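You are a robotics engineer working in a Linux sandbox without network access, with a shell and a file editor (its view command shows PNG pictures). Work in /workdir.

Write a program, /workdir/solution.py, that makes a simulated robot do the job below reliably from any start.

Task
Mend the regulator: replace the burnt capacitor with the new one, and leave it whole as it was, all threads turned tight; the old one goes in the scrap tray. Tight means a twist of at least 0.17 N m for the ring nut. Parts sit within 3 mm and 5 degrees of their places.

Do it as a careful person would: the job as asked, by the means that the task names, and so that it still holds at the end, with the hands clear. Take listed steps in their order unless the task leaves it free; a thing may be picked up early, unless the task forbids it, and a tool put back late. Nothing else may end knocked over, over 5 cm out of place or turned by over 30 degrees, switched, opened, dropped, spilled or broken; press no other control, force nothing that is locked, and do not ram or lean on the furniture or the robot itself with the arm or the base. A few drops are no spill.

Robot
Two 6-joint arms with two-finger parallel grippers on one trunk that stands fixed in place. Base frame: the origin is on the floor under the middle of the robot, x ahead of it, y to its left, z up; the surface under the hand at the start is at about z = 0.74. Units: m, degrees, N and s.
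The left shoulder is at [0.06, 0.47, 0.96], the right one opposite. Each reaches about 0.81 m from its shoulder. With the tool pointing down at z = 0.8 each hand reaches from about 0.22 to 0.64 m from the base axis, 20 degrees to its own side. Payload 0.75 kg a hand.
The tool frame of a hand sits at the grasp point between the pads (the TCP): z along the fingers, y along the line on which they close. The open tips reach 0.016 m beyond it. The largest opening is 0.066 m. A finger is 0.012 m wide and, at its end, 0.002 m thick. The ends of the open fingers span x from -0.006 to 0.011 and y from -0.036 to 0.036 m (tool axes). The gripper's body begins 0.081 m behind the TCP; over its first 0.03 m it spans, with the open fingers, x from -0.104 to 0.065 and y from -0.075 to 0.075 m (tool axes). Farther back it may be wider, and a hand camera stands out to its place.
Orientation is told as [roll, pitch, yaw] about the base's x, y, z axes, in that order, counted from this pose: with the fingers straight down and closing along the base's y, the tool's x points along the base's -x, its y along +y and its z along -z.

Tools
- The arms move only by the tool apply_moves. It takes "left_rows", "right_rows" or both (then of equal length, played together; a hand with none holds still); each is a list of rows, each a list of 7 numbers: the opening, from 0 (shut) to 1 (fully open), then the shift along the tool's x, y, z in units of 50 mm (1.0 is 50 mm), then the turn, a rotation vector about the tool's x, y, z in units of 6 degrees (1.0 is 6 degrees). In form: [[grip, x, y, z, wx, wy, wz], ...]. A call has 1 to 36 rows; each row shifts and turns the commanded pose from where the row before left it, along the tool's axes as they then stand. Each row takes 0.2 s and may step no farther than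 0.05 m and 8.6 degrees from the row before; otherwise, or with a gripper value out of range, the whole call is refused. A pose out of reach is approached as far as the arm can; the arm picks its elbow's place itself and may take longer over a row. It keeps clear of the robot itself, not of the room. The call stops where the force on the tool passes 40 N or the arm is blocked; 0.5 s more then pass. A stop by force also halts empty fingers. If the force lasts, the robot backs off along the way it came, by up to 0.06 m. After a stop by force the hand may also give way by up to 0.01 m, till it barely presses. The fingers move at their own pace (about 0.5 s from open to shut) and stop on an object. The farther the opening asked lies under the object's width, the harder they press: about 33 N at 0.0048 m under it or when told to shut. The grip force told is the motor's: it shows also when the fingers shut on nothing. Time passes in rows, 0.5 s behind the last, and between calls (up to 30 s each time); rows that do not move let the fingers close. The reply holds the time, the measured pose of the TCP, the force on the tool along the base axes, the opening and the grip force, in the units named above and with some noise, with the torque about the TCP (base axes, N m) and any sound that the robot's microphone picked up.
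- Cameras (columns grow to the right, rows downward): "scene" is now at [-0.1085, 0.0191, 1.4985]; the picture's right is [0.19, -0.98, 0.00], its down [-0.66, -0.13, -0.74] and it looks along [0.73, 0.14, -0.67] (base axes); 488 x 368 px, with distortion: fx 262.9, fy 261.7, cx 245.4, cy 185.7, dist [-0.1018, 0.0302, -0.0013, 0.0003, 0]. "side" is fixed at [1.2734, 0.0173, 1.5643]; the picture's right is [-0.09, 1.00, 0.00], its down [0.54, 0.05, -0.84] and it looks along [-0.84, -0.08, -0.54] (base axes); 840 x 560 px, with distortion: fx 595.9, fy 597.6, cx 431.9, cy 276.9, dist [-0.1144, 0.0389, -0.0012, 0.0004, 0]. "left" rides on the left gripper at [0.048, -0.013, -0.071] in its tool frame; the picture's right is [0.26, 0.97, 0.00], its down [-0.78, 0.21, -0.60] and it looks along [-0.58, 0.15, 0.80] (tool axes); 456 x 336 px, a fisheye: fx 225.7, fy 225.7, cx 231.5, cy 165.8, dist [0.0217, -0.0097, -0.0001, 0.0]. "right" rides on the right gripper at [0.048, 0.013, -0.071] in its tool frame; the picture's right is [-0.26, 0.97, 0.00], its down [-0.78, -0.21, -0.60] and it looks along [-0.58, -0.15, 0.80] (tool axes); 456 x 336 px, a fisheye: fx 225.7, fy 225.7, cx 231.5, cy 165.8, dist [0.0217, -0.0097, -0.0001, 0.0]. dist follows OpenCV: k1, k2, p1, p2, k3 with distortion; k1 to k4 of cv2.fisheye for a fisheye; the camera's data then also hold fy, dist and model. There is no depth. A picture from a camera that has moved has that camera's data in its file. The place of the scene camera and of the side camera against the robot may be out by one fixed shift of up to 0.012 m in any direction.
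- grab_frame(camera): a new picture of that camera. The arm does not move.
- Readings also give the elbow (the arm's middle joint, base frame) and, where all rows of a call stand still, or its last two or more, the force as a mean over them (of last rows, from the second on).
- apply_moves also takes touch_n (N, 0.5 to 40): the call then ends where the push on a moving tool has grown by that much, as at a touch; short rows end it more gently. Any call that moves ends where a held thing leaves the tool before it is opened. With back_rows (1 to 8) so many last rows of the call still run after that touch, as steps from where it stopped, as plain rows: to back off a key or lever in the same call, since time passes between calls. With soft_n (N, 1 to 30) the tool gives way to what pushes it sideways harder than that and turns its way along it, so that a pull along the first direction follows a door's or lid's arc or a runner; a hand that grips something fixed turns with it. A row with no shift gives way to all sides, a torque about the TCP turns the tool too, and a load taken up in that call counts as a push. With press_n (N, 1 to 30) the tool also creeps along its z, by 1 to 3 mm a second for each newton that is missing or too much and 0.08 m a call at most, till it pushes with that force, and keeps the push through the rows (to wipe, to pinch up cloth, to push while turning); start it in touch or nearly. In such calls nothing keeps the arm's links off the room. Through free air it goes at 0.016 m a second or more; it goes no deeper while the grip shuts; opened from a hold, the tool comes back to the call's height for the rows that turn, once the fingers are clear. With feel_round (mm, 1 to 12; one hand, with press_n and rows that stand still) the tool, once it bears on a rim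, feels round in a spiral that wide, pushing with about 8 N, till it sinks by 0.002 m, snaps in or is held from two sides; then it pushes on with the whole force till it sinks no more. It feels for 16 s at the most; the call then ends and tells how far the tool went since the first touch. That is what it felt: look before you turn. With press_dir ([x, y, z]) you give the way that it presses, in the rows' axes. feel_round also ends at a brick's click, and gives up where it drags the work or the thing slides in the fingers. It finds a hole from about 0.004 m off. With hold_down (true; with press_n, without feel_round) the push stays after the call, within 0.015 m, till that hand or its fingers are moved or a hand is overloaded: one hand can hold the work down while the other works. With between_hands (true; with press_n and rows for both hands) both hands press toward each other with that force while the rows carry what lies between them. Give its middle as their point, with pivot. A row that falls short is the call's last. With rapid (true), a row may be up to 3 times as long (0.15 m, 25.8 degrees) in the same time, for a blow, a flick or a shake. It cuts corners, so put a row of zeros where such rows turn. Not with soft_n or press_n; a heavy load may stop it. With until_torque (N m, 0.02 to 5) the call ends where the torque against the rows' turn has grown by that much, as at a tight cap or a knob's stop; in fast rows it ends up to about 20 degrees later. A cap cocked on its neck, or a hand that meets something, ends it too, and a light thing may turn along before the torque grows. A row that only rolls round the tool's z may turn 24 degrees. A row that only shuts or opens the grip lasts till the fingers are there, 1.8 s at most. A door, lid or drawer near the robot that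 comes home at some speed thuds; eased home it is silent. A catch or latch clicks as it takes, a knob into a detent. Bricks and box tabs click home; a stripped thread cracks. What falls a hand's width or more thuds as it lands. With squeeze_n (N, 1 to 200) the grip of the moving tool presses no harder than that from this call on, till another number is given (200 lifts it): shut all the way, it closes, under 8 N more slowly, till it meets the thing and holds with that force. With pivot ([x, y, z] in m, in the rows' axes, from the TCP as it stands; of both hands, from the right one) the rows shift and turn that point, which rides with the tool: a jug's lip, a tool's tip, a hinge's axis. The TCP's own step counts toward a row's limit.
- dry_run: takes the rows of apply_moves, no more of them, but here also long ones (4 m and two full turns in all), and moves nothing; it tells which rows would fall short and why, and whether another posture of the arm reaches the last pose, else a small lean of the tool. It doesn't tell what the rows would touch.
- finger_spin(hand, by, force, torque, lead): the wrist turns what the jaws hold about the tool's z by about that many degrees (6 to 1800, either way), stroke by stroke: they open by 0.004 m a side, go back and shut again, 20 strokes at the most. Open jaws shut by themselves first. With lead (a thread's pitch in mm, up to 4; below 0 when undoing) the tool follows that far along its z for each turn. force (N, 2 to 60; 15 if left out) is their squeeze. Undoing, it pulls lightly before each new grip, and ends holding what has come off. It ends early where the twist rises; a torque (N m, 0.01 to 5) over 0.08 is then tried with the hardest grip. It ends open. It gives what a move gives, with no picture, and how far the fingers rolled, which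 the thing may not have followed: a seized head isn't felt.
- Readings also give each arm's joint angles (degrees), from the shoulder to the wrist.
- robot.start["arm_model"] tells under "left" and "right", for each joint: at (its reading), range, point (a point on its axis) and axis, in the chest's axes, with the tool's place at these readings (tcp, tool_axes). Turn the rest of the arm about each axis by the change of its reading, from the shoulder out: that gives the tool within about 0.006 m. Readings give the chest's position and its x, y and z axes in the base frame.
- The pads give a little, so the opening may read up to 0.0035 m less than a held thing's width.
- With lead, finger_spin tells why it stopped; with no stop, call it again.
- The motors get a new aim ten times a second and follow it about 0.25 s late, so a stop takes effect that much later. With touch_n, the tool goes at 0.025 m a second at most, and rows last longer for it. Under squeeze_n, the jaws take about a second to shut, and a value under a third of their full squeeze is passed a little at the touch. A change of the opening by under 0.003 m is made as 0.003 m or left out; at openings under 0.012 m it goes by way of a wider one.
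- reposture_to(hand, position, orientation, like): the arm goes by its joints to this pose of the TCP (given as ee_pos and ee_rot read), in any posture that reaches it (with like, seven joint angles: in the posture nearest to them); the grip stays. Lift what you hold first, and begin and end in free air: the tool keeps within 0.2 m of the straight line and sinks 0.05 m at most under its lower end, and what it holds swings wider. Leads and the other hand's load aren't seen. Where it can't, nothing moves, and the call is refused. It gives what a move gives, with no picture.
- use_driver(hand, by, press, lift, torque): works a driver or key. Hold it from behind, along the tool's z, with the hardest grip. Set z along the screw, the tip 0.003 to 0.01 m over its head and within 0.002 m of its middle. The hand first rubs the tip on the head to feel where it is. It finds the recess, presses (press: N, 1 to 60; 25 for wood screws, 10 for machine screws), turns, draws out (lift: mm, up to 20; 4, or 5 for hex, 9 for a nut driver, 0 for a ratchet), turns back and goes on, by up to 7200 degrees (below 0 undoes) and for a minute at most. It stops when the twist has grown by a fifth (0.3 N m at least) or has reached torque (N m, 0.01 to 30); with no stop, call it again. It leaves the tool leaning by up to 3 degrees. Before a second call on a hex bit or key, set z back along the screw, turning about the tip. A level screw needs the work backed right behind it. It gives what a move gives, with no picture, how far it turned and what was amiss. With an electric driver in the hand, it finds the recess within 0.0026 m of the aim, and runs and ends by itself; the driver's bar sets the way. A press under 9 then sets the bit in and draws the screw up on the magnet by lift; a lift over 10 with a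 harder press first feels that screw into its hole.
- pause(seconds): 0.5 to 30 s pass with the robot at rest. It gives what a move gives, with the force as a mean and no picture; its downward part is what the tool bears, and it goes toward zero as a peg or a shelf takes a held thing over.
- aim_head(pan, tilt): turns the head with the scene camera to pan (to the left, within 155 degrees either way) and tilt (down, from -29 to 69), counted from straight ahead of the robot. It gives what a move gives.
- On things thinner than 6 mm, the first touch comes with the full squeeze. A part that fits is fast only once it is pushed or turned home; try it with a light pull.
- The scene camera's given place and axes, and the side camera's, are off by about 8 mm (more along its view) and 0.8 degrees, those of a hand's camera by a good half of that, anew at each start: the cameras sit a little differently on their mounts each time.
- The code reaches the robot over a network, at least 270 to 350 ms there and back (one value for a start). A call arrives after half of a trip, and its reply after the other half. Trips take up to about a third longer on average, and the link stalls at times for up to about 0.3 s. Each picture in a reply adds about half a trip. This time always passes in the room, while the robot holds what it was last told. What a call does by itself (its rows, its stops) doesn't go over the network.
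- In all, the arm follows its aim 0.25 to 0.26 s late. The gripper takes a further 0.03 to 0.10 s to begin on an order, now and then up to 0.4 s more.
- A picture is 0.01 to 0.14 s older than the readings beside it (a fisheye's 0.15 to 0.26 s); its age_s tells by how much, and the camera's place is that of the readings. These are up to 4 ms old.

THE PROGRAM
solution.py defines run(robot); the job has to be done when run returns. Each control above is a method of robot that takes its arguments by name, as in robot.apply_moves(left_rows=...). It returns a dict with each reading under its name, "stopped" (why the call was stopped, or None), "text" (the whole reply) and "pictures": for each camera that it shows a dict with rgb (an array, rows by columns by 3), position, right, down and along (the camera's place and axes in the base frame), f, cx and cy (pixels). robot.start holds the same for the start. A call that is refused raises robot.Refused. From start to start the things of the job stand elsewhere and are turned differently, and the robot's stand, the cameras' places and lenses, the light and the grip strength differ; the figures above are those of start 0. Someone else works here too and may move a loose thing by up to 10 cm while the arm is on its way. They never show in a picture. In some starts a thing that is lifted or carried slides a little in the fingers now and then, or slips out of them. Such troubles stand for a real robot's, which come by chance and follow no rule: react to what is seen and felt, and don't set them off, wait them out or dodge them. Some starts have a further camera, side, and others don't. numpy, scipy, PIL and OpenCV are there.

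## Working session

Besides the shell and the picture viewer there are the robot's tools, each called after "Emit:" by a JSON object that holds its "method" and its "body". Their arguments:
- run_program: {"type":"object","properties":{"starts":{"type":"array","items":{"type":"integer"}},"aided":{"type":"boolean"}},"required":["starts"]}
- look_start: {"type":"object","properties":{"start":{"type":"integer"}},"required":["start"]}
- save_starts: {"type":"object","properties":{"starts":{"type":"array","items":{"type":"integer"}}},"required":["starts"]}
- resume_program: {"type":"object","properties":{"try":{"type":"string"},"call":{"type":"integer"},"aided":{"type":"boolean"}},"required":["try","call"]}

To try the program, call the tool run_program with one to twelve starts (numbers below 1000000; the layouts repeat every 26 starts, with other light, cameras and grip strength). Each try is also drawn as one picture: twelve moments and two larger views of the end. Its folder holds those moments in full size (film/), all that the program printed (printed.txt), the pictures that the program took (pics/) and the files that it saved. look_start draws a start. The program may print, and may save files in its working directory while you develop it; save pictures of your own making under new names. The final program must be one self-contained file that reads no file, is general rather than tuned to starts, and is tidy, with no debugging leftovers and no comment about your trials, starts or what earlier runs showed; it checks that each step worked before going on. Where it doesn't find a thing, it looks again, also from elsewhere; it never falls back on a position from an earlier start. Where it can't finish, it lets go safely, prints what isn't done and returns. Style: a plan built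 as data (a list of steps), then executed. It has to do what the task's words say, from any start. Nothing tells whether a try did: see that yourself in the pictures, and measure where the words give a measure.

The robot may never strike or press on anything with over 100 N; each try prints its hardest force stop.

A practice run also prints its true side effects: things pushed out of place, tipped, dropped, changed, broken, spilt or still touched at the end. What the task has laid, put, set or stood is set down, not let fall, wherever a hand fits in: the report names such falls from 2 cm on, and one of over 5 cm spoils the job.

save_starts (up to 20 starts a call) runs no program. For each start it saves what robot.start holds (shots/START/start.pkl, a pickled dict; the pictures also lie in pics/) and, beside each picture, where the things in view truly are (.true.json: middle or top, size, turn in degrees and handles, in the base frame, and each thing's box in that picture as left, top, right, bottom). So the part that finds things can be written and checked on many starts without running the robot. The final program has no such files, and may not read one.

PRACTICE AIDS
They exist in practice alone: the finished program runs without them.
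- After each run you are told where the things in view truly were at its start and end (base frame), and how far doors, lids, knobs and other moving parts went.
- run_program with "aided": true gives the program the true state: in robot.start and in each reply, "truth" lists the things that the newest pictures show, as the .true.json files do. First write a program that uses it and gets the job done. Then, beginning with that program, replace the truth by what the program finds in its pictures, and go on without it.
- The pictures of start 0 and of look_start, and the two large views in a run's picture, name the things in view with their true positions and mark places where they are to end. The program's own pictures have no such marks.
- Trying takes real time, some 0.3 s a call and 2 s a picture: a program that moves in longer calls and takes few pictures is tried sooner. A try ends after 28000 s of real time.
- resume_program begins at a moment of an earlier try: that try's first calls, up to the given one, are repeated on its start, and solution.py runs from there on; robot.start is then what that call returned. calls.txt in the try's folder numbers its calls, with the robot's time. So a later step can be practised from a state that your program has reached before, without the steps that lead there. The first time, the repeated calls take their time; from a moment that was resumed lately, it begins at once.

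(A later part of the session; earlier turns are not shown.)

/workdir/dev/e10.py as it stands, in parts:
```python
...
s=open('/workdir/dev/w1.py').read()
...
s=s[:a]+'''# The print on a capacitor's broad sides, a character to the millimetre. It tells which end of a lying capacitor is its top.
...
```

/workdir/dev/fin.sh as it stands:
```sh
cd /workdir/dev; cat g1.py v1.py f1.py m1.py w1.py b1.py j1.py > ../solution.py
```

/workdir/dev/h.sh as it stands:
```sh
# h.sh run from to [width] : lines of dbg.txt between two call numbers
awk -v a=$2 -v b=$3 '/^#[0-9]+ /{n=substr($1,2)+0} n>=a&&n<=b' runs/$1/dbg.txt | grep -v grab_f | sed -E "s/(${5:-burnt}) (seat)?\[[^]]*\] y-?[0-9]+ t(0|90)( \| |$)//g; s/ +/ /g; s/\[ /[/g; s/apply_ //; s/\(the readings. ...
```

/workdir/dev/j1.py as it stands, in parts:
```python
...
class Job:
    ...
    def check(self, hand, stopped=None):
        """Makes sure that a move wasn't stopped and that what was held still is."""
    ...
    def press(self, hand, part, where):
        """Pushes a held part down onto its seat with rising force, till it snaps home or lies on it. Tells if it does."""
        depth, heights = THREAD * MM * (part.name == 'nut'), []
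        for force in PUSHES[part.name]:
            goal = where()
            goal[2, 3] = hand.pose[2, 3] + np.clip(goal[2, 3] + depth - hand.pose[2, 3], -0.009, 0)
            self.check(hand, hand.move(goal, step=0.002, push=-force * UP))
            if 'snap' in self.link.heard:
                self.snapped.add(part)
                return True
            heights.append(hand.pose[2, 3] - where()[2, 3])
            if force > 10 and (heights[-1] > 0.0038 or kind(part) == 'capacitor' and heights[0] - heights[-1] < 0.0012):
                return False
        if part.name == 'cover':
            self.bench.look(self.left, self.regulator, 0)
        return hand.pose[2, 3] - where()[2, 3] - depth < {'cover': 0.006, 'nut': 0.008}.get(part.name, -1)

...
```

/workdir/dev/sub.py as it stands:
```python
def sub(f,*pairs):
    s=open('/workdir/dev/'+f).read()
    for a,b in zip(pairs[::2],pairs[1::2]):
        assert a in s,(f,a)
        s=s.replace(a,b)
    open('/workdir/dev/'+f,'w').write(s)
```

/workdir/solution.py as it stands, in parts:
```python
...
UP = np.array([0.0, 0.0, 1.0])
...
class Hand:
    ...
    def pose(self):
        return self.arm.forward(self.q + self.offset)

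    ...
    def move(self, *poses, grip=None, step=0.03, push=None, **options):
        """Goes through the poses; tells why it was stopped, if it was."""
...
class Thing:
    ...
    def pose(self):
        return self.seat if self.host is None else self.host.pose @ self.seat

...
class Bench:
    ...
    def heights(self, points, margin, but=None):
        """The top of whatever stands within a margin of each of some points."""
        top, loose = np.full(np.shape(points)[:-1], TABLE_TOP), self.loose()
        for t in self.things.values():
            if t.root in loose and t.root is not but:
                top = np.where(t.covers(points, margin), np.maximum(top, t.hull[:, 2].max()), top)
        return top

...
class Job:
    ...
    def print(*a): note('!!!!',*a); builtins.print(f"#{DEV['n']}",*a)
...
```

```bash
cd /workdir; sh dev/h.sh 054_start1 474 548 200 | cut -c1-220
```

```text
#474 t=885.7 R4 [313.4 -67. 824.4][-0.1 14.8 -91.5] F[7.4 11.1 -6.6] T[17 -6 -9] w29.0 g33 
#475 t=887.4 R4 [311.8 -67.7 823.6][-0.2 14.7 -91.4] F[8.4 11. -4.5] T[-13 19 2] w29.0 g33 
#476 t=889.0 R4 [311.7 -67.1 826.2][0.2 15.4 -91.3] F[9.1 11.6 -5.3] T[-22 14 12] w29.0 g33 
#477 t=890.6 R4 [311.9 -66.2 825.9][-0.1 15.1 -91.2] F[-5.9 -7.7 1.8] T[1 -1 -11] w29.0 g33 
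#478 t=892.2 R4 [312.6 -67.1 824.7][0.1 14.8 -91. ] F[-1.5 -3. 2. ] T[21 -12 -11] w29.0 g33 
#479 t=894.8 R9 [311.8 -67.8 812.1][-0.4 14.7 -91.7] F[2.2 2.6 7.4] T[-16 12 8] w29.0 g33 
#480 t=897.0 R7 [312.8 -67. 811.8][0.1 15.2 -90.9] F[1.2 1.9 14.5] T[-22 8 16] w29.0 g33 
#481 t=899.7 R9 [313.3 -67. 811.7][0.2 14.9 -91.4] F[2.5 3.1 16.2] T[-16 9 18] w29.0 g33 
#482 t=902.3 R9 [312.9 -67.5 810.8][-0.2 14.9 -91.1] F[-0.8 0.5 19.1] T[21 -47 2] w29.0 g33 ['heard: snap']
INJECTED false miss
#483 t=906.8 R18 [311.7 -70.3 836.9][-0.4 13.9 -90.8] F[0.9 1.5 -11. ] T[16 -13 -9] w29.0 g33 
 T: cover seat[0 0 0] y0 t1 | new c seat[0 -1 0] y0 t1 | nut seat[0 -1 1] y122 t1 | knob seat[0 0 1] y-1 t1 | regul [312 -32 765] y-89 t1
 grip knob 0.73 moved [-0.4 -0. 0.4 -0.2 -0. 0.7] seat [1.2 -0. 19.2]
 look right regulator False {'board': 0.42, 'tray': 0.42} eps [-0.1 -0.1 0.4 -0.1 -0.1 0.1] rel [-0. -0.4 0.5 -0. 0. 0. ] err [0.2 1.4 -0.5]
#485 t=911.2 R10 [312.2 -67.3 811.7][-0.3 14.7 -91.3] F[0.2 -1. 9.1] T[-33 -5 14] w29.0 g33 
!!!! refit knob: the knob has not come free
== checkpoint 485 trouble
#486 t=912.4 R2 [312.9 -66.5 811.6][-0.1 15.1 -90.8] F[3.3 4.6 -3.1] T[-24 5 7] w29.0 g33 
#487 t=913.7 R1 [313.7 -67.3 811.6][0. 14.9 -91.2] F[1.5 1.7 -1.9] T[-11 25 -2] w43.0 g0 
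#488 t=915.9 R7 [313.9 -65. 846.1][0.1 15.6 -91. ] F[0.4 0.8 -8.3] T[22 -6 -13] w43.0 g0 
#489 t=921.0 L21 [314.3 -17.7 831.1][0.3 47. 90.9] F[-3. 6.6 3.8] T[-3 12 -27] w65.5 g0 
 T: cover seat[-1 1 0] y0 t0 | new c seat[0 0 -1] y0 t0 | nut seat[0 0 0] y122 t0 | knob seat[0 0 0] y-1 t0 | regul [314 -29 740] y-89 t0
 look left regulator True {'board': 0.58, 'regul': 0.77} eps [-0.3 -0.1 -0.7 0. 0.1 0.1] rel [0. -1.4 -0.3 -0.1 -0. -0.1] err [-0.4 -1.4 -0.4]
#491 t=923.5 L4 [314.8 -20.3 807.8][0.1 47.8 90.8] F[-4.8 9.1 6.6] T[-9 12 -28] w0.0 g24 
#492 t=925.3 L5 [314.6 -21.6 800.6][-0.5 48.1 90.2] F[-6.2 8.7 6.5] T[16 -22 14] w0.0 g24 
#493 t=926.9 L4 [315.7 -22.6 801.2][-0.7 48.7 90.3] F[0.7 -1.8 3.4] T[18 -18 5] w0.0 g24 
#494 t=928.5 L4 [311.7 -21.2 796. ][0.6 47.6 91. ] F[2.3 -0.9 1.8] T[-19 24 -12] w0.0 g24 
#495 t=930.1 L4 [311.8 -21.1 796. ][0.2 47.7 90.6] F[5.4 -8. -5.9] T[0 -4 -5] w0.0 g24 
#496 t=931.8 L4 [313.1 -21.5 798.5][0. 48.1 90.7] F[8.9 -10.3 -8.6] T[-9 12 -27] w0.0 g24 
#497 t=934.8 L11 [313.6 -20.9 793.4][1.1 48. 92.1] F[-4.2 5.2 19.3] T[-13 -6 26] w0.0 g24 
#498 t=936.6 R5 [314.4 -76.9 879.2][-0. 15.2 -89.7] F[8.4 10.4 -3.4] T[24 -10 -12] w66.0 g0 
 T: cover seat[-1 1 0] y0 t0 | new c seat[0 0 -1] y0 t0 | nut seat[0 0 0] y122 t0 | knob seat[0 0 0] y-1 t0 | regul [314 -29 740] y-89 t0
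 look right regulator True {'board': 0.87, 'regul': 0.84} eps [-0.1 -0.1 0.2 -0.2 0.2 0. ] rel [-0.1 0.1 -0.2 -0.2 -0.1 -0. ] err [-0.5 -1.5 -0.4]
#500 t=939.3 R5 [314.2 -69.4 831.7][-0.1 14.9 -89.5] F[2. 2.9 4.7] T[-23 9 13] w66.0 g0 
 T: cover seat[-1 1 0] y0 t0 | new c seat[0 0 -1] y0 t0 | nut seat[0 0 0] y122 t0 | knob seat[0 0 0] y-1 t0 | regul [314 -29 740] y-89 t0
 look right regulator True {'board': 0.86, 'regul': 0.77} eps [0.2 -0.1 0.1 -0.2 0.1 -0. ] rel [0.2 0.4 -0.1 0. -0. -0.1] err [-0.6 -1.4 -0.3]
#502 t=942.2 R6 [312.5 -67.6 810. ][-0.3 14.4 -89.2] F[-0.3 -1.3 4.8] T[-16 16 2] w48.0 g0 
#503 t=943.8 R4 [313.7 -66.3 811.7][0.3 15.4 -89.3] F[7.1 9.3 -5.9] T[-3 -13 7] w48.0 g0 
#504 t=945.0 R1 [313.5 -66.6 811.8][0.3 15.3 -89.3] F[4.7 6.4 -5. ] T[17 -30 -5] w29.0 g34 
#505 t=949.7 R18 [308. -74.8 813.1][-1.5 12.6 -89.6] F[9.3 13.4 -26.4] T[9 -24 -18] w28.8 g33 
 T: cover seat[0 1 0] y0 t1 | new c seat[0 0 0] y0 t1 | nut seat[0 0 0] y122 t1 | knob seat[0 1 0] y0 t1 | regul [308 -37 740] y-90 t1
 grip knob 0.73 moved [-0.5 -0.1 0.5 -0.1 0. 0.2] seat [0.4 -0.1 20.2]
 look right regulator False {'board': 0.91, 'tray': 0.56} eps [-0.2 -0. 0.2 -0. -0. 0. ] rel [-0.1 -0.4 0.1 0.1 0.1 0.1] err [5.4 6.6 0.7]
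#507 t=953.1 R6 [311.8 -68.1 811.9][-0.3 14.8 -89.5] F[1.1 -0.5 11.1] T[-35 30 22] w28.8 g33 
!!!! refit knob: the knob has not come free
== checkpoint 507 trouble
#508 t=954.4 R2 [311.8 -68. 812.1][-0.3 14.9 -89.6] F[4.3 5.4 -4.9] T[-22 47 5] w28.8 g33 
#509 t=955.5 R1 [313.1 -66.3 813.6][0.2 15.3 -89.5] F[2.3 4.6 -6.8] T[-16 17 3] w42.8 g0 
#510 t=957.8 R7 [314.6 -62.8 845.9][0.3 15.9 -89.3] F[-0.2 0.2 -9.4] T[24 -10 -11] w42.8 g0 
#511 t=960.1 L7 [315.8 -18.6 821.9][-0. 47.4 90.8] F[6.2 -10. -9.4] T[1 -2 22] w0.0 g24 
#512 t=962.1 L6 [315.2 -18.1 843.4][0.1 47.3 91. ] F[5.5 -6.6 -7.7] T[0 10 -26] w0.0 g25 
#513 t=963.8 L4 [313. -20.5 838.4][-0.1 47.8 90.4] F[-4.4 8. 5.5] T[1 7 -18] w65.8 g0 
 T: cover seat[0 0 0] y0 t0 | new c seat[0 -1 -1] y0 t0 | knob seat[0 0 0] y-1 t0 | regul [313 -30 740] y-90 t0
 look left regulator True {'board': 0.54, 'regul': 0.74} eps [0. 0.2 -0.4 0. 0.1 0.1] rel [-1.2 1.2 0.1 -0. 0. 0.3] err [-0.6 -1.2 0.4]
#515 t=966.4 L5 [314.2 -22.2 809.2][-0.2 48.2 90.6] F[-5.4 8.7 5.7] T[-10 12 -26] w0.0 g23 
#516 t=968.4 L6 [312.8 -23.3 799.1][0.2 48.1 90.6] F[-4.7 7.3 5.1] T[10 -14 3] w0.0 g24 
#517 t=971.2 L10 [311.3 -23. 793.7][0.7 48.1 91.1] F[-2.6 2.1 18.3] T[-20 7 15] w0.0 g24 
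#518 t=973.1 R5 [312.3 -77.3 879.9][0.2 15.4 -89.2] F[9. 11.8 -4.5] T[21 -7 -9] w65.8 g0 
 T: cover seat[0 0 0] y0 t0 | new c seat[0 -1 -1] y0 t0 | knob seat[0 0 0] y-1 t0 | regul [313 -30 740] y-90 t0
 look right regulator True {'board': 0.86, 'regul': 0.85} eps [0.1 0.1 0.3 -0.2 0.1 0. ] rel [-0.7 0.5 0.2 -0.1 -0.1 0.1] err [-0.8 -1.8 0.3]
#520 t=975.8 R5 [313. -70.7 830.8][-0.4 14.5 -90.2] F[1. 1.2 4.1] T[-24 7 12] w65.8 g0 
 T: cover seat[0 0 0] y0 t0 | new c seat[0 -1 -1] y0 t0 | knob seat[0 0 0] y-1 t0 | regul [313 -30 740] y-90 t0
 look right regulator True {'board': 0.86, 'regul': 0.76} eps [0.3 -0.2 0.3 -0.2 0.1 -0. ] rel [0.6 0.4 0. -0.1 -0. -0.1] err [-0.9 -1.6 0.4]
#522 t=978.4 R5 [312.3 -66.9 811.6][0.3 15.1 -89.6] F[1.6 2.4 5.6] T[-20 12 11] w47.8 g0 
#523 t=980.4 R1 [312. -66.8 811.5][0.4 15.1 -89.7] F[3.4 2.5 5.3] T[-1 37 4] w29.0 g32 
#524 t=985.0 R18 [306.7 -74.3 812.7][-1.5 12.3 -89.5] F[3.4 4.4 -0.8] T[-11 8 7] w29.0 g33 STOP stopped in row 18 (right hand): the force on the tool passed its limit at 40 N 
 T: cover seat[0 0 0] y0 t0 | new c seat[0 -1 0] y0 t0 | knob seat[0 -1 0] y-1 t0 | regul [308 -38 740] y-90 t0
 grip knob 0.7 moved [-0.5 -0.2 0.3 -0.1 0. 0.3] seat [-0.4 -0.2 19.4]
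 look right regulator False {'board': 0.61, 'tray': 0.57} eps [0.1 -0. 0.3 -0. -0.1 0. ] rel [-0.1 -0.2 0. 0.2 0.1 0. ] err [4.1 6.4 0.4]
#526 t=988.4 R6 [310.8 -67.3 812. ][-0.2 14.6 -90.2] F[-2.1 -4. 9.1] T[-19 46 10] w29.0 g33 ['stops so far: 1, the hardest at 40 N']
!!!! refit knob: the knob has not come free
== checkpoint 526 trouble
#527 t=989.6 R2 [312.1 -65.7 812.5][0.2 15.1 -89.8] F[2.9 5.9 -4.4] T[-33 7 11] w29.0 g33 ['stops so far: 1, the hardest at 40 N']
#528 t=990.9 R1 [311.9 -66.1 812.5][0. 14.9 -90.4] F[-1.1 -1.2 -3.3] T[19 -13 -11] w43.0 g0 ['stops so far: 1, the hardest at 40 N']
#529 t=993.1 R7 [312.7 -66. 845.6][0.4 15.5 -89.9] F[0.7 0.1 -7.3] T[14 -5 -9] w43.0 g0 ['stops so far: 1, the hardest at 40 N']
#530 t=995.3 L7 [312.7 -24.1 826.1][0.3 48.4 90.9] F[7.9 -10.9 -9.7] T[8 -14 29] w0.0 g24 ['stops so far: 1, the hardest at 40 N']
#531 t=997.3 L6 [313.1 -23.8 848.4][0.1 48.6 90.8] F[5.8 -8.2 -7.2] T[12 -22 17] w0.0 g24 ['stops so far: 1, the hardest at 40 N']
#532 t=998.9 L4 [312. -22.7 839.2][-0.1 47.9 90.1] F[0.1 0.7 4.5] T[-4 11 -24] w66.0 g0 ['stops so far: 1, the hardest at 40 N']
 T: cover seat[0 1 0] y0 t0 | new c seat[0 0 -1] y0 t0 | knob seat[0 1 0] y0 t0 | regul [314 -29 740] y-91 t0
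 look left regulator True {'board': 0.55, 'regul': 0.74} eps [-0.2 -0.2 -0.3 0. 0.1 0.1] rel [1.3 -2.1 0.1 -0. -0. 1. ] err [-0.2 -1.8 0.4]
#534 t=1001.6 L5 [312.4 -22.1 808.3][0.2 47.8 89.5] F[-6.6 8.1 5.5] T[16 -17 13] w0.0 g26 ['stops so far: 1, the hardest at 40 N']
#535 t=1003.4 L5 [314.8 -22.7 799.4][-0.5 48.2 89. ] F[-5.7 7. 5.3] T[19 -20 9] w0.0 g26 ['stops so far: 1, the hardest at 40 N']
#536 t=1005.1 L4 [314.7 -22.6 799.2][-0.5 48.1 88.9] F[-0.7 -0.3 1.8] T[11 -13 23] w0.0 g26 ['stops so far: 1, the hardest at 40 N']
#537 t=1008.0 L10 [313.1 -22.1 793.6][1.3 48.4 90.7] F[-1.4 0.6 19.9] T[0 -21 11] w0.0 g26 ['stops so far: 1, the hardest at 40 N']
#538 t=1009.8 R5 [312.3 -77.6 877.3][0. 15.2 -90.6] F[7.9 11. -3.5] T[11 -24 2] w66.0 g0 ['stops so far: 1, the hardest at 40 N']
 T: cover seat[0 1 0] y0 t0 | new c seat[0 0 -1] y0 t0 | knob seat[0 1 0] y0 t0 | regul [314 -29 740] y-91 t0
 look right regulator True {'board': 0.87, 'regul': 0.85} eps [-0.1 0.1 0.1 -0.1 0.2 0. ] rel [-0.3 -0.2 -0.2 -0.2 -0.1 0. ] err [-0.3 -2. 0.4]
#540 t=1012.4 R5 [313.4 -68. 834.2][-0. 14.8 -90.5] F[-4.1 -5.9 2.3] T[-12 21 4] w66.0 g0 ['stops so far: 1, the hardest at 40 N']
 T: cover seat[0 1 0] y0 t0 | new c seat[0 0 -1] y0 t0 | knob seat[0 1 0] y0 t0 | regul [314 -29 740] y-91 t0
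 look right regulator True {'board': 0.87, 'regul': 0.74} eps [0.2 -0.1 0.2 -0.1 0.2 0. ] rel [0.3 0.4 0.1 -0. -0. -0. ] err [-0.3 -2. 0.4]
#542 t=1015.2 R6 [313.6 -66.6 811.8][-0.2 15.1 -91. ] F[2. 1.9 5.1] T[-23 12 15] w48.0 g0 ['stops so far: 1, the hardest at 40 N']
#543 t=1017.0 R1 [313.3 -66.5 811.3][-0.2 15.1 -91.1] F[2.7 2.8 7.3] T[-28 19 9] w28.8 g33 ['stops so far: 1, the hardest at 40 N']
#544 t=1021.4 R18 [308. -73.2 813.5][-1.7 12.4 -91.1] F[8.3 12.6 -36.8] T[10 -23 -14] w29.0 g33 ['stops so far: 1, the hardest at 40 N']
 T: cover seat[0 1 0] y-1 t1 | new c seat[0 1 0] y0 t1 | knob seat[0 1 1] y0 t1 | regul [309 -36 740] y-91 t1
 grip knob 0.73 moved [0. -0.1 0.7 -0. -0. -0. ] seat [0.6 -0.1 19.8]
 look right regulator False {'board': 0.93, 'tray': 0.63} eps [-0. 0. 0.3 -0.1 -0. 0.1] rel [-0.1 -0.3 0.2 0.2 0.1 0.1] err [4.7 5. 0.4]
#546 t=1024.9 R7 [309.8 -68.8 811.6][-1.1 14.7 -91.1] F[-2. -5.3 21.1] T[-33 16 25] w29.0 g33 ['stops so far: 1, the hardest at 40 N']
!!!! refit knob: the knob has not come free
== checkpoint 546 trouble
#547 t=1026.6 R4 [309.8 -68.6 811.9][-0.9 14.7 -91.1] F[-1. -0.3 -10.8] T[30 4 -7] w29.0 g33 ['stops so far: 1, the hardest at 40 N']
#548 t=1027.8 R1 [312.5 -66. 816.1][-0.2 15.6 -91. ] F[3.6 3.6 -7.7] T[-6 23 1] w43.0 g0 ['stops so far: 1, the hardest at 40 N']
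```

```bash
cd /workdir; grep -l "has not come free" runs/0[3-5]*/printed.txt | while read f; do echo $f $(grep "has not come free" $f | sed 's/^#[0-9]* //' | sort | uniq -c | tr '\n' ';'); done; for s in 0 1 2 3 4 6; do awk '/===== remove \(.knob/{p=1} /===== remove \(.nut/{p=0} p' runs/053_start$s/dbg.txt | grep -B2 -A2 -E "R18" | grep -v grab_f | sed -E "s/ +/ /g; s/\[ /[/g; s/apply_ //" | cut -c1-230; echo; done
```

```text
runs/045_start1/printed.txt 1 remove knob: the knob has not come free;
runs/054_start1/printed.txt 10 refit knob: the knob has not come free; 1 refit new capacitor: the new capacitor has not come free;
#37 t=84.4 R4 [310.7 -57.5 810.7][-0.1 15. -90.2] F[-0.2 -0.7 1.6] T[-3 -7 0] w48.1 g0 
#38 t=85.6 R1 [310.7 -57.6 810.6][-0.1 15. -90.2] F[-3.2 -4.2 3.3] T[6 -10 -4] w29.0 g33 
#39 t=90.1 R18 [310.2 -58.7 839.2][0. 15.2 -90.1] F[0.2 1.2 -7. ] T[29 -15 -8] w29.0 g32 ['heard: pop']
 T: cover seat[0 0 0] y0 t0 | new c [427 75 766] y-90 t0 | nut seat[0 0 0] y0 t0 | knob seat[0 0 28] y0 t1 | regul [306 -21 740] y-90 t0

#32 t=76.5 R6 [318. -57.9 812.4][0.2 15.2 -89.5] F[1. 2.6 4. ] T[-21 9 11] w48.0 g0 
#33 t=77.8 R1 [317.6 -57.9 812.1][0. 15.4 -89.3] F[1.1 2. 5. ] T[-19 -14 6] w28.8 g33 
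#34 t=82.2 R18 [319.1 -56.8 842.5][0.2 15.2 -89.7] F[0.2 0.8 -8.5] T[22 -9 -8] w28.8 g33 ['heard: pop']
 T: cover seat[0 0 0] y0 t0 | new c [427 -125 766] y-90 t0 | knob seat[-2 1 30] y0 t0 | regul [318 -21 740] y-90 t0

#33 t=78.6 R6 [317.6 -55.1 811.4][-0.1 14.9 -89.8] F[1.4 2. 4.5] T[-29 13 12] w47.9 g0 
#34 t=80.3 R1 [318. -54.9 811.2][-0. 15.1 -89.9] F[1.7 1.1 8.3] T[-29 20 18] w28.9 g33 
#35 t=84.8 R18 [320. -52.3 846.1][0.5 15.9 -89.4] F[0.3 0.9 -7.3] T[15 -23 -4] w28.9 g33 ['heard: pop']
 T: cover seat[0 0 0] y0 t0 | new c [477 25 766] y-90 t0 | knob seat[-3 3 35] y0 t1 | regul [321 -16 740] y-89 t0

#39 t=89.3 R6 [315.5 -52.4 812.3][0.1 15. -90.6] F[0.9 1.1 5.1] T[-18 24 -1] w48.0 g0 
#40 t=90.5 R1 [315.6 -52.5 811.9][0.2 15.1 -90.5] F[3.3 4.6 6.4] T[-32 28 10] w28.8 g33 
#41 t=95.0 R18 [316.2 -52.6 844.9][0.6 15.5 -90.1] F[0.6 0.1 -8.3] T[26 -12 -9] w28.8 g33 ['heard: pop']
 T: cover seat[0 0 0] y0 t0 | new c [477 -25 766] y-90 t0 | knob seat[-1 1 33] y1 t1 | regul [318 -17 740] y-90 t0

#38 t=85.6 R4 [315.8 -57.1 810.5][0.2 14.8 -89.9] F[7.5 9.6 -5.2] T[-23 29 2] w48.0 g0 
#39 t=86.9 R1 [315.7 -57.1 810.6][0.2 14.9 -89.9] F[7.2 10.2 -0.9] T[-27 22 10] w28.8 g33 
#40 t=91.3 R18 [316.8 -53.5 846.5][0.8 16. -89.6] F[-0.3 0. -8.4] T[29 -21 -15] w28.8 g33 ['heard: pop']
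 T: cover seat[0 0 0] y0 t0 | new c [427 -25 766] y-90 t0 | knob seat[-3 0 36] y0 t1 | regul [312 -24 740] y-90 t0

#38 t=85.5 R6 [310.4 -59.4 811.8][-0.5 15. -89.5] F[-0.4 0. 4.8] T[-24 16 12] w47.9 g0 
#39 t=86.8 R1 [310.5 -59.5 811.7][-0.5 15. -89.4] F[1. 2.4 5. ] T[-29 17 10] w29.0 g33 
#40 t=91.2 R18 [312.5 -58.7 842.3][0.4 15.2 -89.1] F[-0.1 1.2 -8. ] T[26 -9 -10] w29.0 g33 ['heard: pop']
 T: cover seat[0 0 0] y0 t0 | new c [527 75 766] y-90 t0 | knob seat[-1 2 30] y0 t1 | regul [307 -23 740] y-89 t0
```

```bash
cd /workdir; sh dev/h.sh 053_start1 22 42 200 | cut -c1-220; ls runs/054_start1 | head -20; grep -n -i "knob\|nut" runs/054_start1/*.txt | grep -v dbg | head -20
```

```text
#22 t=52.5 L7 [317.8 -18.8 801. ][-0. 25.7 90.1] F[2.9 -3.1 -7.4] T[-1 6 2] w66.0 g0 
== checkpoint 22 bring
===== remove ('knob',)
#23 t=55.8 L12 [316.9 -12.5 838.9][-0.4 48.1 90.1] F[4.5 -6.1 -3.1] T[-8 8 -32] w66.0 g0 
 T: cover seat[0 0 0] y0 t0 | new c [427 -125 766] y-90 t0 | nut seat[0 -1 0] y0 t0 | knob seat[0 -1 0] y0 t0 | regul [318 -21 740] y-89 t0
 look left regulator True {'board': 0.64, 'regul': 0.79, 'new c': 0.66} eps [0.6 -0.2 -0.6 -0. -0.1 0.1] rel [1.2 0.4 -0.8 0.2 -0.1 -0. ] err [-1.8 -0.4 -0.8]
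#25 t=58.3 L4 [314.5 -10.2 803. ][0.8 47.3 90.9] F[-4.7 6.3 5.6] T[7 -8 -2] w0.0 g26 
#26 t=60.1 L5 [317.2 -12.8 799.4][-0.4 48.3 89.7] F[-5.1 6.9 5.3] T[23 -17 15] w0.0 g26 
#27 t=63.0 L10 [317. -12.9 793.8][1.1 48.4 91.7] F[0.5 -2. 18.3] T[-1 -18 11] w0.0 g26 
#28 t=66.8 R15 [316.3 -69.9 874.8][-0. 14.3 -89.5] F[-7.4 -9.8 1.4] T[-28 7 15] w66.0 g0 
 T: cover seat[0 0 0] y0 t0 | new c [427 -125 766] y-90 t0 | knob seat[0 -1 0] y0 t0 | regul [318 -21 740] y-89 t0
 search regulator [314.8 -17.2 740. ][0. 0. -90.5] 0.84 3.8s
 look right regulator True {'board': 0.82, 'tray': 0.39, 'regul': 0.87} eps [-0.3 0.2 -0.2 -0.1 -0.1 -0. ] rel [1.1 -0.7 -2.8 1.5 -1.7 0.9] err [-0.8 -1.6 -0.5]
#30 t=73.7 R5 [318.2 -56.4 835.9][0.3 15.3 -89.3] F[1.2 1.7 4.6] T[-24 7 13] w66.0 g0 
 T: cover seat[0 0 0] y0 t0 | new c [427 -125 766] y-90 t0 | knob seat[0 -1 0] y0 t0 | regul [318 -21 740] y-89 t0
 look right regulator True {'board': 0.82, 'regul': 0.76} eps [-0.4 -0.1 -0.3 -0.1 -0.1 -0. ] rel [0.3 -0.7 -0.6 0.3 -0.1 -0.1] err [-0.6 -1.5 -0.4]
#32 t=76.5 R6 [318. -57.9 812.4][0.2 15.2 -89.5] F[1. 2.6 4. ] T[-21 9 11] w48.0 g0 
#33 t=77.8 R1 [317.6 -57.9 812.1][0. 15.4 -89.3] F[1.1 2. 5. ] T[-19 -14 6] w28.8 g33 
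#34 t=82.2 R18 [319.1 -56.8 842.5][0.2 15.2 -89.7] F[0.2 0.8 -8.5] T[22 -9 -8] w28.8 g33 ['heard: pop']
 T: cover seat[0 0 0] y0 t0 | new c [427 -125 766] y-90 t0 | knob seat[-2 1 30] y0 t0 | regul [318 -21 740] y-90 t0
 grip knob 0.81 moved [-0. -0. -0.1 0.3 0. -1.2] seat [0.1 -0. 19.8]
 look right regulator True {'board': 0.49, 'regul': 0.6} eps [-0.1 0.3 -0.4 -0. 0. 0. ] rel [-1.1 0.4 -0.3 -0.1 0.1 0.2] err [-0.7 -2.1 0.4]
#36 t=86.0 R10 [294.3 -148.6 781.5][-0.1 15.2 -90.9] F[0.9 1.1 5.7] T[-12 16 11] w28.8 g34 
 T: cover seat[0 0 0] y0 t0 | new c [427 -125 766] y-90 t0 | nut seat[0 0 0] y0 t0 | knob [295 -142 763] y-91 t0 | regul [318 -21 740] y-90 t0
 grip knob 0.76 moved [-0.2 -0. 0.3 0. 0. -0. ] seat [-0.1 -0.1 20. ]
 look right board True {'board': 0.71, 'tray': 0.36, 'regul': 0.69, 'new c': 0.53} eps [0. -0.2 -0.2 -0. 0. 0. ] rel [-0.3 -0.1 0.1 -0. -0.1 0. ] err [-0.4 -1.5 -0.1]
#38 t=88.3 R4 [295.4 -151.3 770. ][0.1 15.4 -91.3] F[3. 3. 1.5] T[-4 31 0] w28.8 g33 
#39 t=90.6 R7 [295.3 -149.5 758.7][-0.1 15.8 -91.2] F[-6.4 -6.9 10.2] T[-23 20 14] w28.8 g33 
#40 t=91.6 R1 [295.9 -148.5 758.9][0.1 15.9 -90.9] F[1.4 1.3 -1.7] T[-13 16 21] w28.8 g33 
#41 t=92.8 R1 [296. -148.2 759.1][0. 16. -91.1] F[-0.5 0.6 -2.9] T[-2 -10 10] w42.8 g0 
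#42 t=95.0 R7 [297.5 -148.7 791.6][0.4 15.9 -91.4] F[-0.1 -0.9 -8.1] T[19 -17 -13] w42.8 g0 
== checkpoint 42 removeknob
===== remove ('nut',)
calls.txt
ck_262_trouble.pkl
ck_291_refitnew .pkl
ck_323_refitcove.pkl
ck_342_refitnut.pkl
ck_457_fasten.pkl
ck_485_trouble.pkl
ck_507_trouble.pkl
ck_526_trouble.pkl
ck_546_trouble.pkl
ck_566_trouble.pkl
ck_586_trouble.pkl
ck_607_trouble.pkl
ck_630_trouble.pkl
ck_650_trouble.pkl
ck_671_refitknob.pkl
dbg.txt
film
film.png
k_243.pkl
runs/054_start1/printed.txt:2:#485 refit knob: the knob has not come free
runs/054_start1/printed.txt:3:#507 refit knob: the knob has not come free
runs/054_start1/printed.txt:4:#526 refit knob: the knob has not come free
runs/054_start1/printed.txt:5:#546 refit knob: the knob has not come free
runs/054_start1/printed.txt:6:#566 refit knob: the knob has not come free
runs/054_start1/printed.txt:7:#586 refit knob: the knob has not come free
runs/054_start1/printed.txt:8:#607 refit knob: the knob has not come free
runs/054_start1/printed.txt:9:#630 refit knob: the knob has not come free
runs/054_start1/printed.txt:10:#650 refit knob: the knob has not come free
runs/054_start1/printed.txt:11:#671 refit knob: the knob has not come free
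runs/054_start1/printed.txt:12:#671 NOT DONE ('refit', 'knob')
```

```bash
cd /workdir; cat runs/045_start1/printed.txt; n=$(grep "has not come free" runs/045_start1/printed.txt | head -1 | sed 's/^#\([0-9]*\).*/\1/'); sh dev/h.sh 045_start1 $((n-14)) $((n+24)) 200; sh dev/h.sh 054_start1 548 672 200 | grep -E "R18|!!!!|T:" | grep -A1 R18 | cut -c1-180
```

```text
CASE (0.226, 0.24, 0.24, 15)
#40 remove knob: the knob has not come free
Traceback (most recent call last):
  File "solution.py", line 1739, in run
    put('cover',[g for g in (shift(z=17*MM)@turn('x',r)@grasp(0,0) for r in (16,-16)) if (b['cover'].pose@g)[0,2]<0],standing(case[0],-.31,TABLE_TOP,-90))
    ~~~^^^^^^^^^^^^^^^^^^^^^^^^^^^^^^^^^^^^^^^^^^^^^^^^^^^^^^^^^^^^^^^^^^^^^^^^^^^^^^^^^^^^^^^^^^^^^^^^^^^^^^^^^^^^^^^^^^^^^^^^^^^^^^^^^^^^^^^^^^^^^^^^^^^
  File "solution.py", line 1738, in put
    job.take(part,[('right',g) for g in grips],[pose]); job.set_down(part,lambda:pose)
    ~~~~~~~~^^^^^^^^^^^^^^^^^^^^^^^^^^^^^^^^^^^^^^^^^^
  File "solution.py", line 1237, in take
    self.grab(hand, thing)
    ~~~~~~~~~^^^^^^^^^^^^^
  File "solution.py", line 1222, in grab
    self.shut_on(hand, thing)
    ~~~~~~~~~~~~^^^^^^^^^^^^^
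  File "solution.py", line 1219, in shut_on
    raise Trouble(f'the fingers missed the {thing.name}')
<run_path>.Trouble: the fingers missed the cover
#26 t=60.6 L1 [318. -17.5 772.7][-0.3 25.5 90.3] F[-2.2 2.8 -0.2] T[-22 -17 16] w66.0 g0 
#27 t=62.8 L7 [317.4 -15.5 795.7][-0.1 25.1 90.1] F[2.9 -5.2 -8. ] T[-27 -16 8] w66.0 g0 
== checkpoint 27 bring
===== remove ('knob',)
#28 t=66.2 L13 [309.5 -4.5 769.6][1.7 45.4 91.9] F[1.9 -0.8 1.9] T[-16 13 -20] w66.0 g0 
#29 t=70.1 R15 [318.3 -71.9 874.9][0. 14.2 -89.1] F[-6.9 -9.7 1.2] T[-25 11 13] w66.0 g0 
 T: cover seat[0 0 0] y0 t0 | new c [427 -125 766] y-90 t0 | knob seat[0 0 0] y0 t0 | regul [316 -21 740] y-89 t0
 search regulator [313.3 -17.4 740. ][0. 0. -90.1] 0.85 4.7s
 look right regulator True {'board': 0.8, 'tray': 0.35, 'regul': 0.88} eps [-0.1 0.2 -0.2 -0.1 -0. -0. ] rel [2.3 2.2 -3.1 1.7 -1.6 0.9] err [1.7 -2.6 0.7]
#31 t=78.1 R5 [319.9 -59.9 834.2][-0.3 14.8 -88.7] F[-3.6 -5.7 3.4] T[-24 9 13] w66.0 g0 
 T: cover seat[0 0 0] y0 t0 | new c [427 -125 766] y-90 t0 | knob seat[0 0 0] y0 t0 | regul [316 -21 740] y-89 t0
 look right regulator True {'board': 0.86, 'regul': 0.77} eps [-0.2 0. -0.3 -0.1 -0. -0. ] rel [0.1 -0.2 -0.5 0.1 -0.2 -0.1] err [1.5 -2.7 0.9]
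#33 t=81.0 R6 [319.3 -57.8 812.4][0.3 15.2 -88. ] F[1.3 2.2 5.2] T[-24 13 10] w48.0 g0 
#34 t=82.6 R4 [316.2 -60.8 809.3][-0.4 14.8 -88. ] F[-3.5 -5.6 2.2] T[25 -10 -11] w48.0 g0 
#35 t=84.2 R4 [318.3 -61.1 810.2][-0.3 14.9 -88.1] F[-2.8 -2.7 -5.3] T[19 -13 -4] w48.0 g0 
#36 t=85.8 R4 [319.3 -60.6 810.6][-0.1 15. -88.1] F[2. 2.2 -4.7] T[-11 24 0] w48.0 g0 
#37 t=87.5 R1 [318.6 -59.5 811.1][0.1 15.2 -88.1] F[0.6 1.1 -0.9] T[8 -23 2] w29.0 g33 
#38 t=91.9 R18 [319.3 -58.5 842. ][0.7 15.3 -88.1] F[0.7 1.1 -10.8] T[17 -11 -10] w29.0 g33 
 T: cover seat[0 1 0] y0 t0 | new c [427 -125 766] y-90 t0 | knob seat[0 0 0] y0 t0 | regul [316 -19 771] y-88 t0
 grip knob 0.72 moved [0.4 -0.1 0.3 0.1 -0. -0.4] seat [1.3 -0.1 19.4]
 look right regulator False {'board': 0.57} eps [-0.1 -0. 0. -0. 0. 0. ] rel [0.1 -0. 0.3 -0.1 0.1 0. ] err [1.6 -4.6 -0.1]
#40 t=95.8 R11 [317.8 -60.3 811.1][0.2 15. -88.1] F[-0.3 -1.5 9.9] T[-30 7 15] w29.0 g33 
!!!! remove knob: the knob has not come free
== checkpoint 40 trouble
#41 t=97.0 R2 [317.9 -60.7 811.3][-0. 15.1 -87.8] F[-4. -3.6 -3.7] T[2 -32 4] w29.0 g33 
#42 t=98.0 R1 [318.3 -60.4 811.5][-0. 15.3 -88. ] F[-0.2 0.8 -2.3] T[-21 11 12] w43.0 g0 
#43 t=100.3 R7 [319.9 -58.7 844.9][0.1 15.5 -88.1] F[0. 1.1 -7.6] T[26 -11 -10] w43.0 g0 
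#44 t=102.5 L7 [309.5 -2.3 795.9][2.5 44.7 92.8] F[6.7 -8.9 -10. ] T[10 -15 26] w66.0 g0 
#45 t=104.5 L5 [318. -12. 839.1][0.1 47.9 92.3] F[1.2 0.7 -7.8] T[-14 23 -10] w66.0 g0 
 T: cover seat[0 0 0] y0 t0 | new c [427 -125 766] y-90 t0 | knob seat[0 0 0] y0 t0 | regul [314 -22 740] y-88 t0
 look left regulator True {'board': 0.53, 'regul': 0.75, 'new c': 0.54} eps [0.9 -0.2 -0.3 0. -0.1 -0. ] rel [2.1 3.8 -0.2 0.4 -0.2 -0.8] err [1.7 -0.2 0.3]
#47 t=107.3 L5 [317.2 -12.8 806.1][0.2 48.1 92.6] F[1. -1.8 4.4] T[0 3 -16] w0.0 g23 
#48 t=109.2 L5 [314.5 -14. 798.8][0.2 48.2 92.5] F[1.9 -1.3 4.2] T[-9 9 -27] w0.0 g24 
#49 t=112.1 L10 [314.1 -14.7 793.9][0.6 48.2 92.7] F[-2.1 1.2 21.1] T[1 -20 10] w0.0 g23 
#50 t=113.9 R5 [316.4 -68.4 878.4][0.1 15. -87.6] F[6.9 10.8 -3.4] T[15 -25 -3] w66.0 g0 
 T: cover seat[0 0 0] y0 t0 | new c [427 -125 766] y-90 t0 | knob seat[0 0 0] y0 t0 | regul [314 -22 740] y-88 t0
 look right regulator True {'board': 0.8, 'tray': 0.4, 'regul': 0.87} eps [-0.2 0.2 -0.1 -0.1 0. -0. ] rel [-1.5 -0.3 -0.1 -0. -0.1 -0.2] err [1.7 -1.3 0.4]
#52 t=116.7 R5 [316.3 -61.4 830.6][-0.1 14.6 -87.5] F[1.4 2. 4.4] T[-20 10 12] w66.0 g0 
 T: cover seat[0 0 0] y0 t0 | new c [427 -125 766] y-90 t0 | knob seat[0 0 0] y0 t0 | regul [314 -22 740] y-88 t0
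 look right regulator True {'board': 0.83, 'regul': 0.78} eps [-0.1 0. 0.1 -0.1 -0. -0. ] rel [0.1 0.3 0.2 0. -0. -0.1] err [1.6 -1.4 0.4]
#54 t=119.4 R5 [315.9 -60. 811. ][-0.5 14.6 -87.5] F[1.6 1.9 4.6] T[-25 9 15] w48.0 g0 
#55 t=121.1 R4 [316.8 -60.2 809.5][0. 15. -87.6] F[6.3 8.4 -5.3] T[-4 16 -3] w48.0 g0 
#56 t=122.7 R4 [317. -59.9 811.3][0.2 14.9 -87.7] F[0.6 -0.7 -8.9] T[18 -11 -9] w48.0 g0 
#57 t=124.4 R1 [317. -59.5 811.7][0.2 15. -87.6] F[4.6 5.6 -2.7] T[-29 14 10] w28.8 g33 
#58 t=128.8 R18 [319.3 -56.3 846.9][0.7 15.9 -87.5] F[1. 0.7 -7.8] T[25 -8 -9] w28.8 g34 ['heard: pop']
 T: cover seat[0 0 0] y0 t0 | new c [427 -125 766] y-90 t0 | knob seat[-4 3 35] y0 t1 | regul [314 -22 740] y-88 t0
 grip knob 0.77 moved [0.1 -0.1 -0.4 0.3 0. -1.1] seat [1.1 -0.1 19.2]
 look right regulator True {'board': 0.66, 'regul': 0.76} eps [0.1 0.1 -0.3 -0. -0. 0. ] rel [-0.2 -0.1 -0.5 0. 0. 0.1] err [1.9 -1.6 0.4]
#60 t=132.7 R10 [292.8 -152. 781.8][-0.2 14.8 -91. ] F[-0.4 0.4 4.5] T[-11 9 14] w28.8 g33 
 T: cover seat[0 0 0] y0 t0 | new c [427 -125 766] y-90 t0 | nut seat[0 1 0] y0 t0 | knob [292 -145 764] y-91 t0 | regul [314 -22 740] y-88 t0
 grip knob 0.76 moved [0.1 -0. -0.1 0.1 0. -0.4] seat [1.2 -0.1 19.2]
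 look right board True {'board': 0.73, 'tray': 0.51, 'regul': 0.81, 'new c': 0.51} eps [0.6 -0.4 -0.2 -0. 0. -0. ] rel [0.1 0.9 0.1 -0. -0. -0. ] err [1.1 -0.6 0. ]
#62 t=134.9 R4 [295.6 -151.8 768.1][0.3 14.8 -91.9] F[1.4 1.5 3.5] T[-19 18 18] w28.8 g33 
#63 t=137.2 R7 [295.1 -151.4 757.9][0.1 15. -91.8] F[-4.4 -5.6 14.1] T[-24 25 21] w28.8 g33 
#64 t=138.4 R2 [295.5 -150.9 758. ][0.2 15. -91.9] F[-2. -3.2 -5. ] T[14 -18 -17] w28.8 g33 
#564 t=1058.9 R18 [304.1 -76.2 813.1][-1.2 12.4 -91.2] F[3. 4.3 -0.1] T[-18 7 10] w28.8 g33 STOP stopped in row 18 (right hand): the force on the tool passed its limit at 40 N 
 T: cover seat[0 0 0] y0 t1 | new c seat[0 0 0] y0 t1 | knob seat[0 1 1] y2 t1 | regul [306 -39 740] y-93 t1
--
#584 t=1094.7 R18 [305.6 -75.4 811.7][-1.6 12.5 -93.6] F[3.2 3.2 -0.9] T[-15 3 12] w29.0 g33 STOP stopped in row 18 (right hand): the force on the tool passed its limit at 40 N 
 T: cover seat[0 0 0] y0 t1 | new c seat[0 -1 0] y0 t1 | knob seat[0 0 1] y2 t1 | regul [309 -38 740] y-94 t1
--
#605 t=1132.0 R18 [305.4 -76.3 812.9][-1.7 12.2 -94.2] F[8.6 13.8 -34.1] T[3 -33 -15] w29.0 g33 ['stops so far: 3, the hardest at 40 N']
 T: cover seat[0 0 0] y0 t1 | new c seat[1 -1 0] y0 t1 | knob seat[0 1 1] y2 t1 | regul [309 -38 740] y-95 t1
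--
#628 t=1173.4 R18 [305.7 -76.9 813.6][-1.3 12.3 -94. ] F[4. 4.7 -0.6] T[-18 3 11] w29.0 g33 STOP stopped in row 17 (right hand): the force on the tool passed its limit at 40 N 
 T: cover seat[0 1 0] y0 t1 | new c seat[0 -1 0] y0 t1 | knob seat[-1 0 1] y2 t1 | regul [309 -39 740] y-94 t1
--
#648 t=1209.3 R18 [303.8 -77.9 812.1][-1.6 12.3 -94.6] F[3.2 4.7 1.8] T[-23 -1 11] w29.0 g33 STOP stopped in row 18 (right hand): the force on the tool passed its limit at 40 N 
 T: cover seat[0 1 0] y0 t1 | new c seat[0 0 0] y0 t0 | knob seat[0 1 0] y2 t1 | regul [307 -40 740] y-95 t1
--
#669 t=1246.2 R18 [305.8 -76.7 812.1][-1.1 12.6 -95.1] F[3.9 5.3 1.8] T[-27 11 11] w29.0 g33 STOP stopped in row 17 (right hand): the force on the tool passed its limit at 40 N 
 T: cover seat[0 0 0] y0 t0 | new c seat[0 -1 -1] y0 t0 | knob seat[0 0 0] y3 t0 | regul [310 -39 740] y-95 t0
```

```bash
cd /workdir/dev; cat > /tmp/e.py <<'EOF'
from sub import sub
sub('j1.py',
'''            self.check(hand, hand.move(goal, step=0.002, push=-force * UP))
            if 'snap' in self.link.heard:
                self.snapped.add(part)
                return True
            heights.append(hand.pose[2, 3] - where()[2, 3])
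            if force > 10 and (''',
'''            stopped = hand.move(goal, step=0.002, push=-force * UP)
            if 'snap' in self.link.heard:
                self.snapped.add(part)
                return True
            self.check(hand)
            heights.append(hand.pose[2, 3] - where()[2, 3])
            if stopped or force > 10 and (''')
EOF
PYTHONPATH=. python3 /tmp/e.py; sh fin.sh; cd ..; python3 -c "
import ast;s=open('solution.py').read();ast.parse(s);L=s.splitlines();print(len(L),max(map(len,L)),sum(len(l)>140 for l in L))"; python3 -m pyflakes solution.py 2>&1 | head; sed -n 1,40p solution.py
```

```text
1642 135 0
python3.13: No module named pyflakes
"""Replaces the burnt capacitor of a regulator.

PLAN, at the end of this file, lists the steps. The things are found by fitting models of their edges to the cameras'
pictures; the same fits tell by how much the arms' readings are off. The left hand carries and steadies the regulator,
the right one takes its parts off and puts them on. A step that doesn't work out is run again from what is then seen.
"""
import copy
import itertools

import cv2
import numpy as np
from scipy.ndimage import map_coordinates
from scipy.spatial.transform import Rotation

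MM = 0.001
UP = np.array([0.0, 0.0, 1.0])


# ---------------------------------------------------------------- poses (4 x 4 matrices)

def frame(p=(0, 0, 0), R=np.eye(3)):
    T = np.eye(4)
    T[:3, :3], T[:3, 3] = R, p
    return T


def shift(x=0.0, y=0.0, z=0.0):
    return frame((x, y, z))


def turn(axis, degrees):
    return frame(R=Rotation.from_euler(axis, degrees, degrees=True).as_matrix())


def inv(T):
    return frame(-T[:3, :3].T @ T[:3, 3], T[:3, :3].T)


def apply(T, points):
    return np.asarray(points) @ T[:3, :3].T + T[:3, 3]
```

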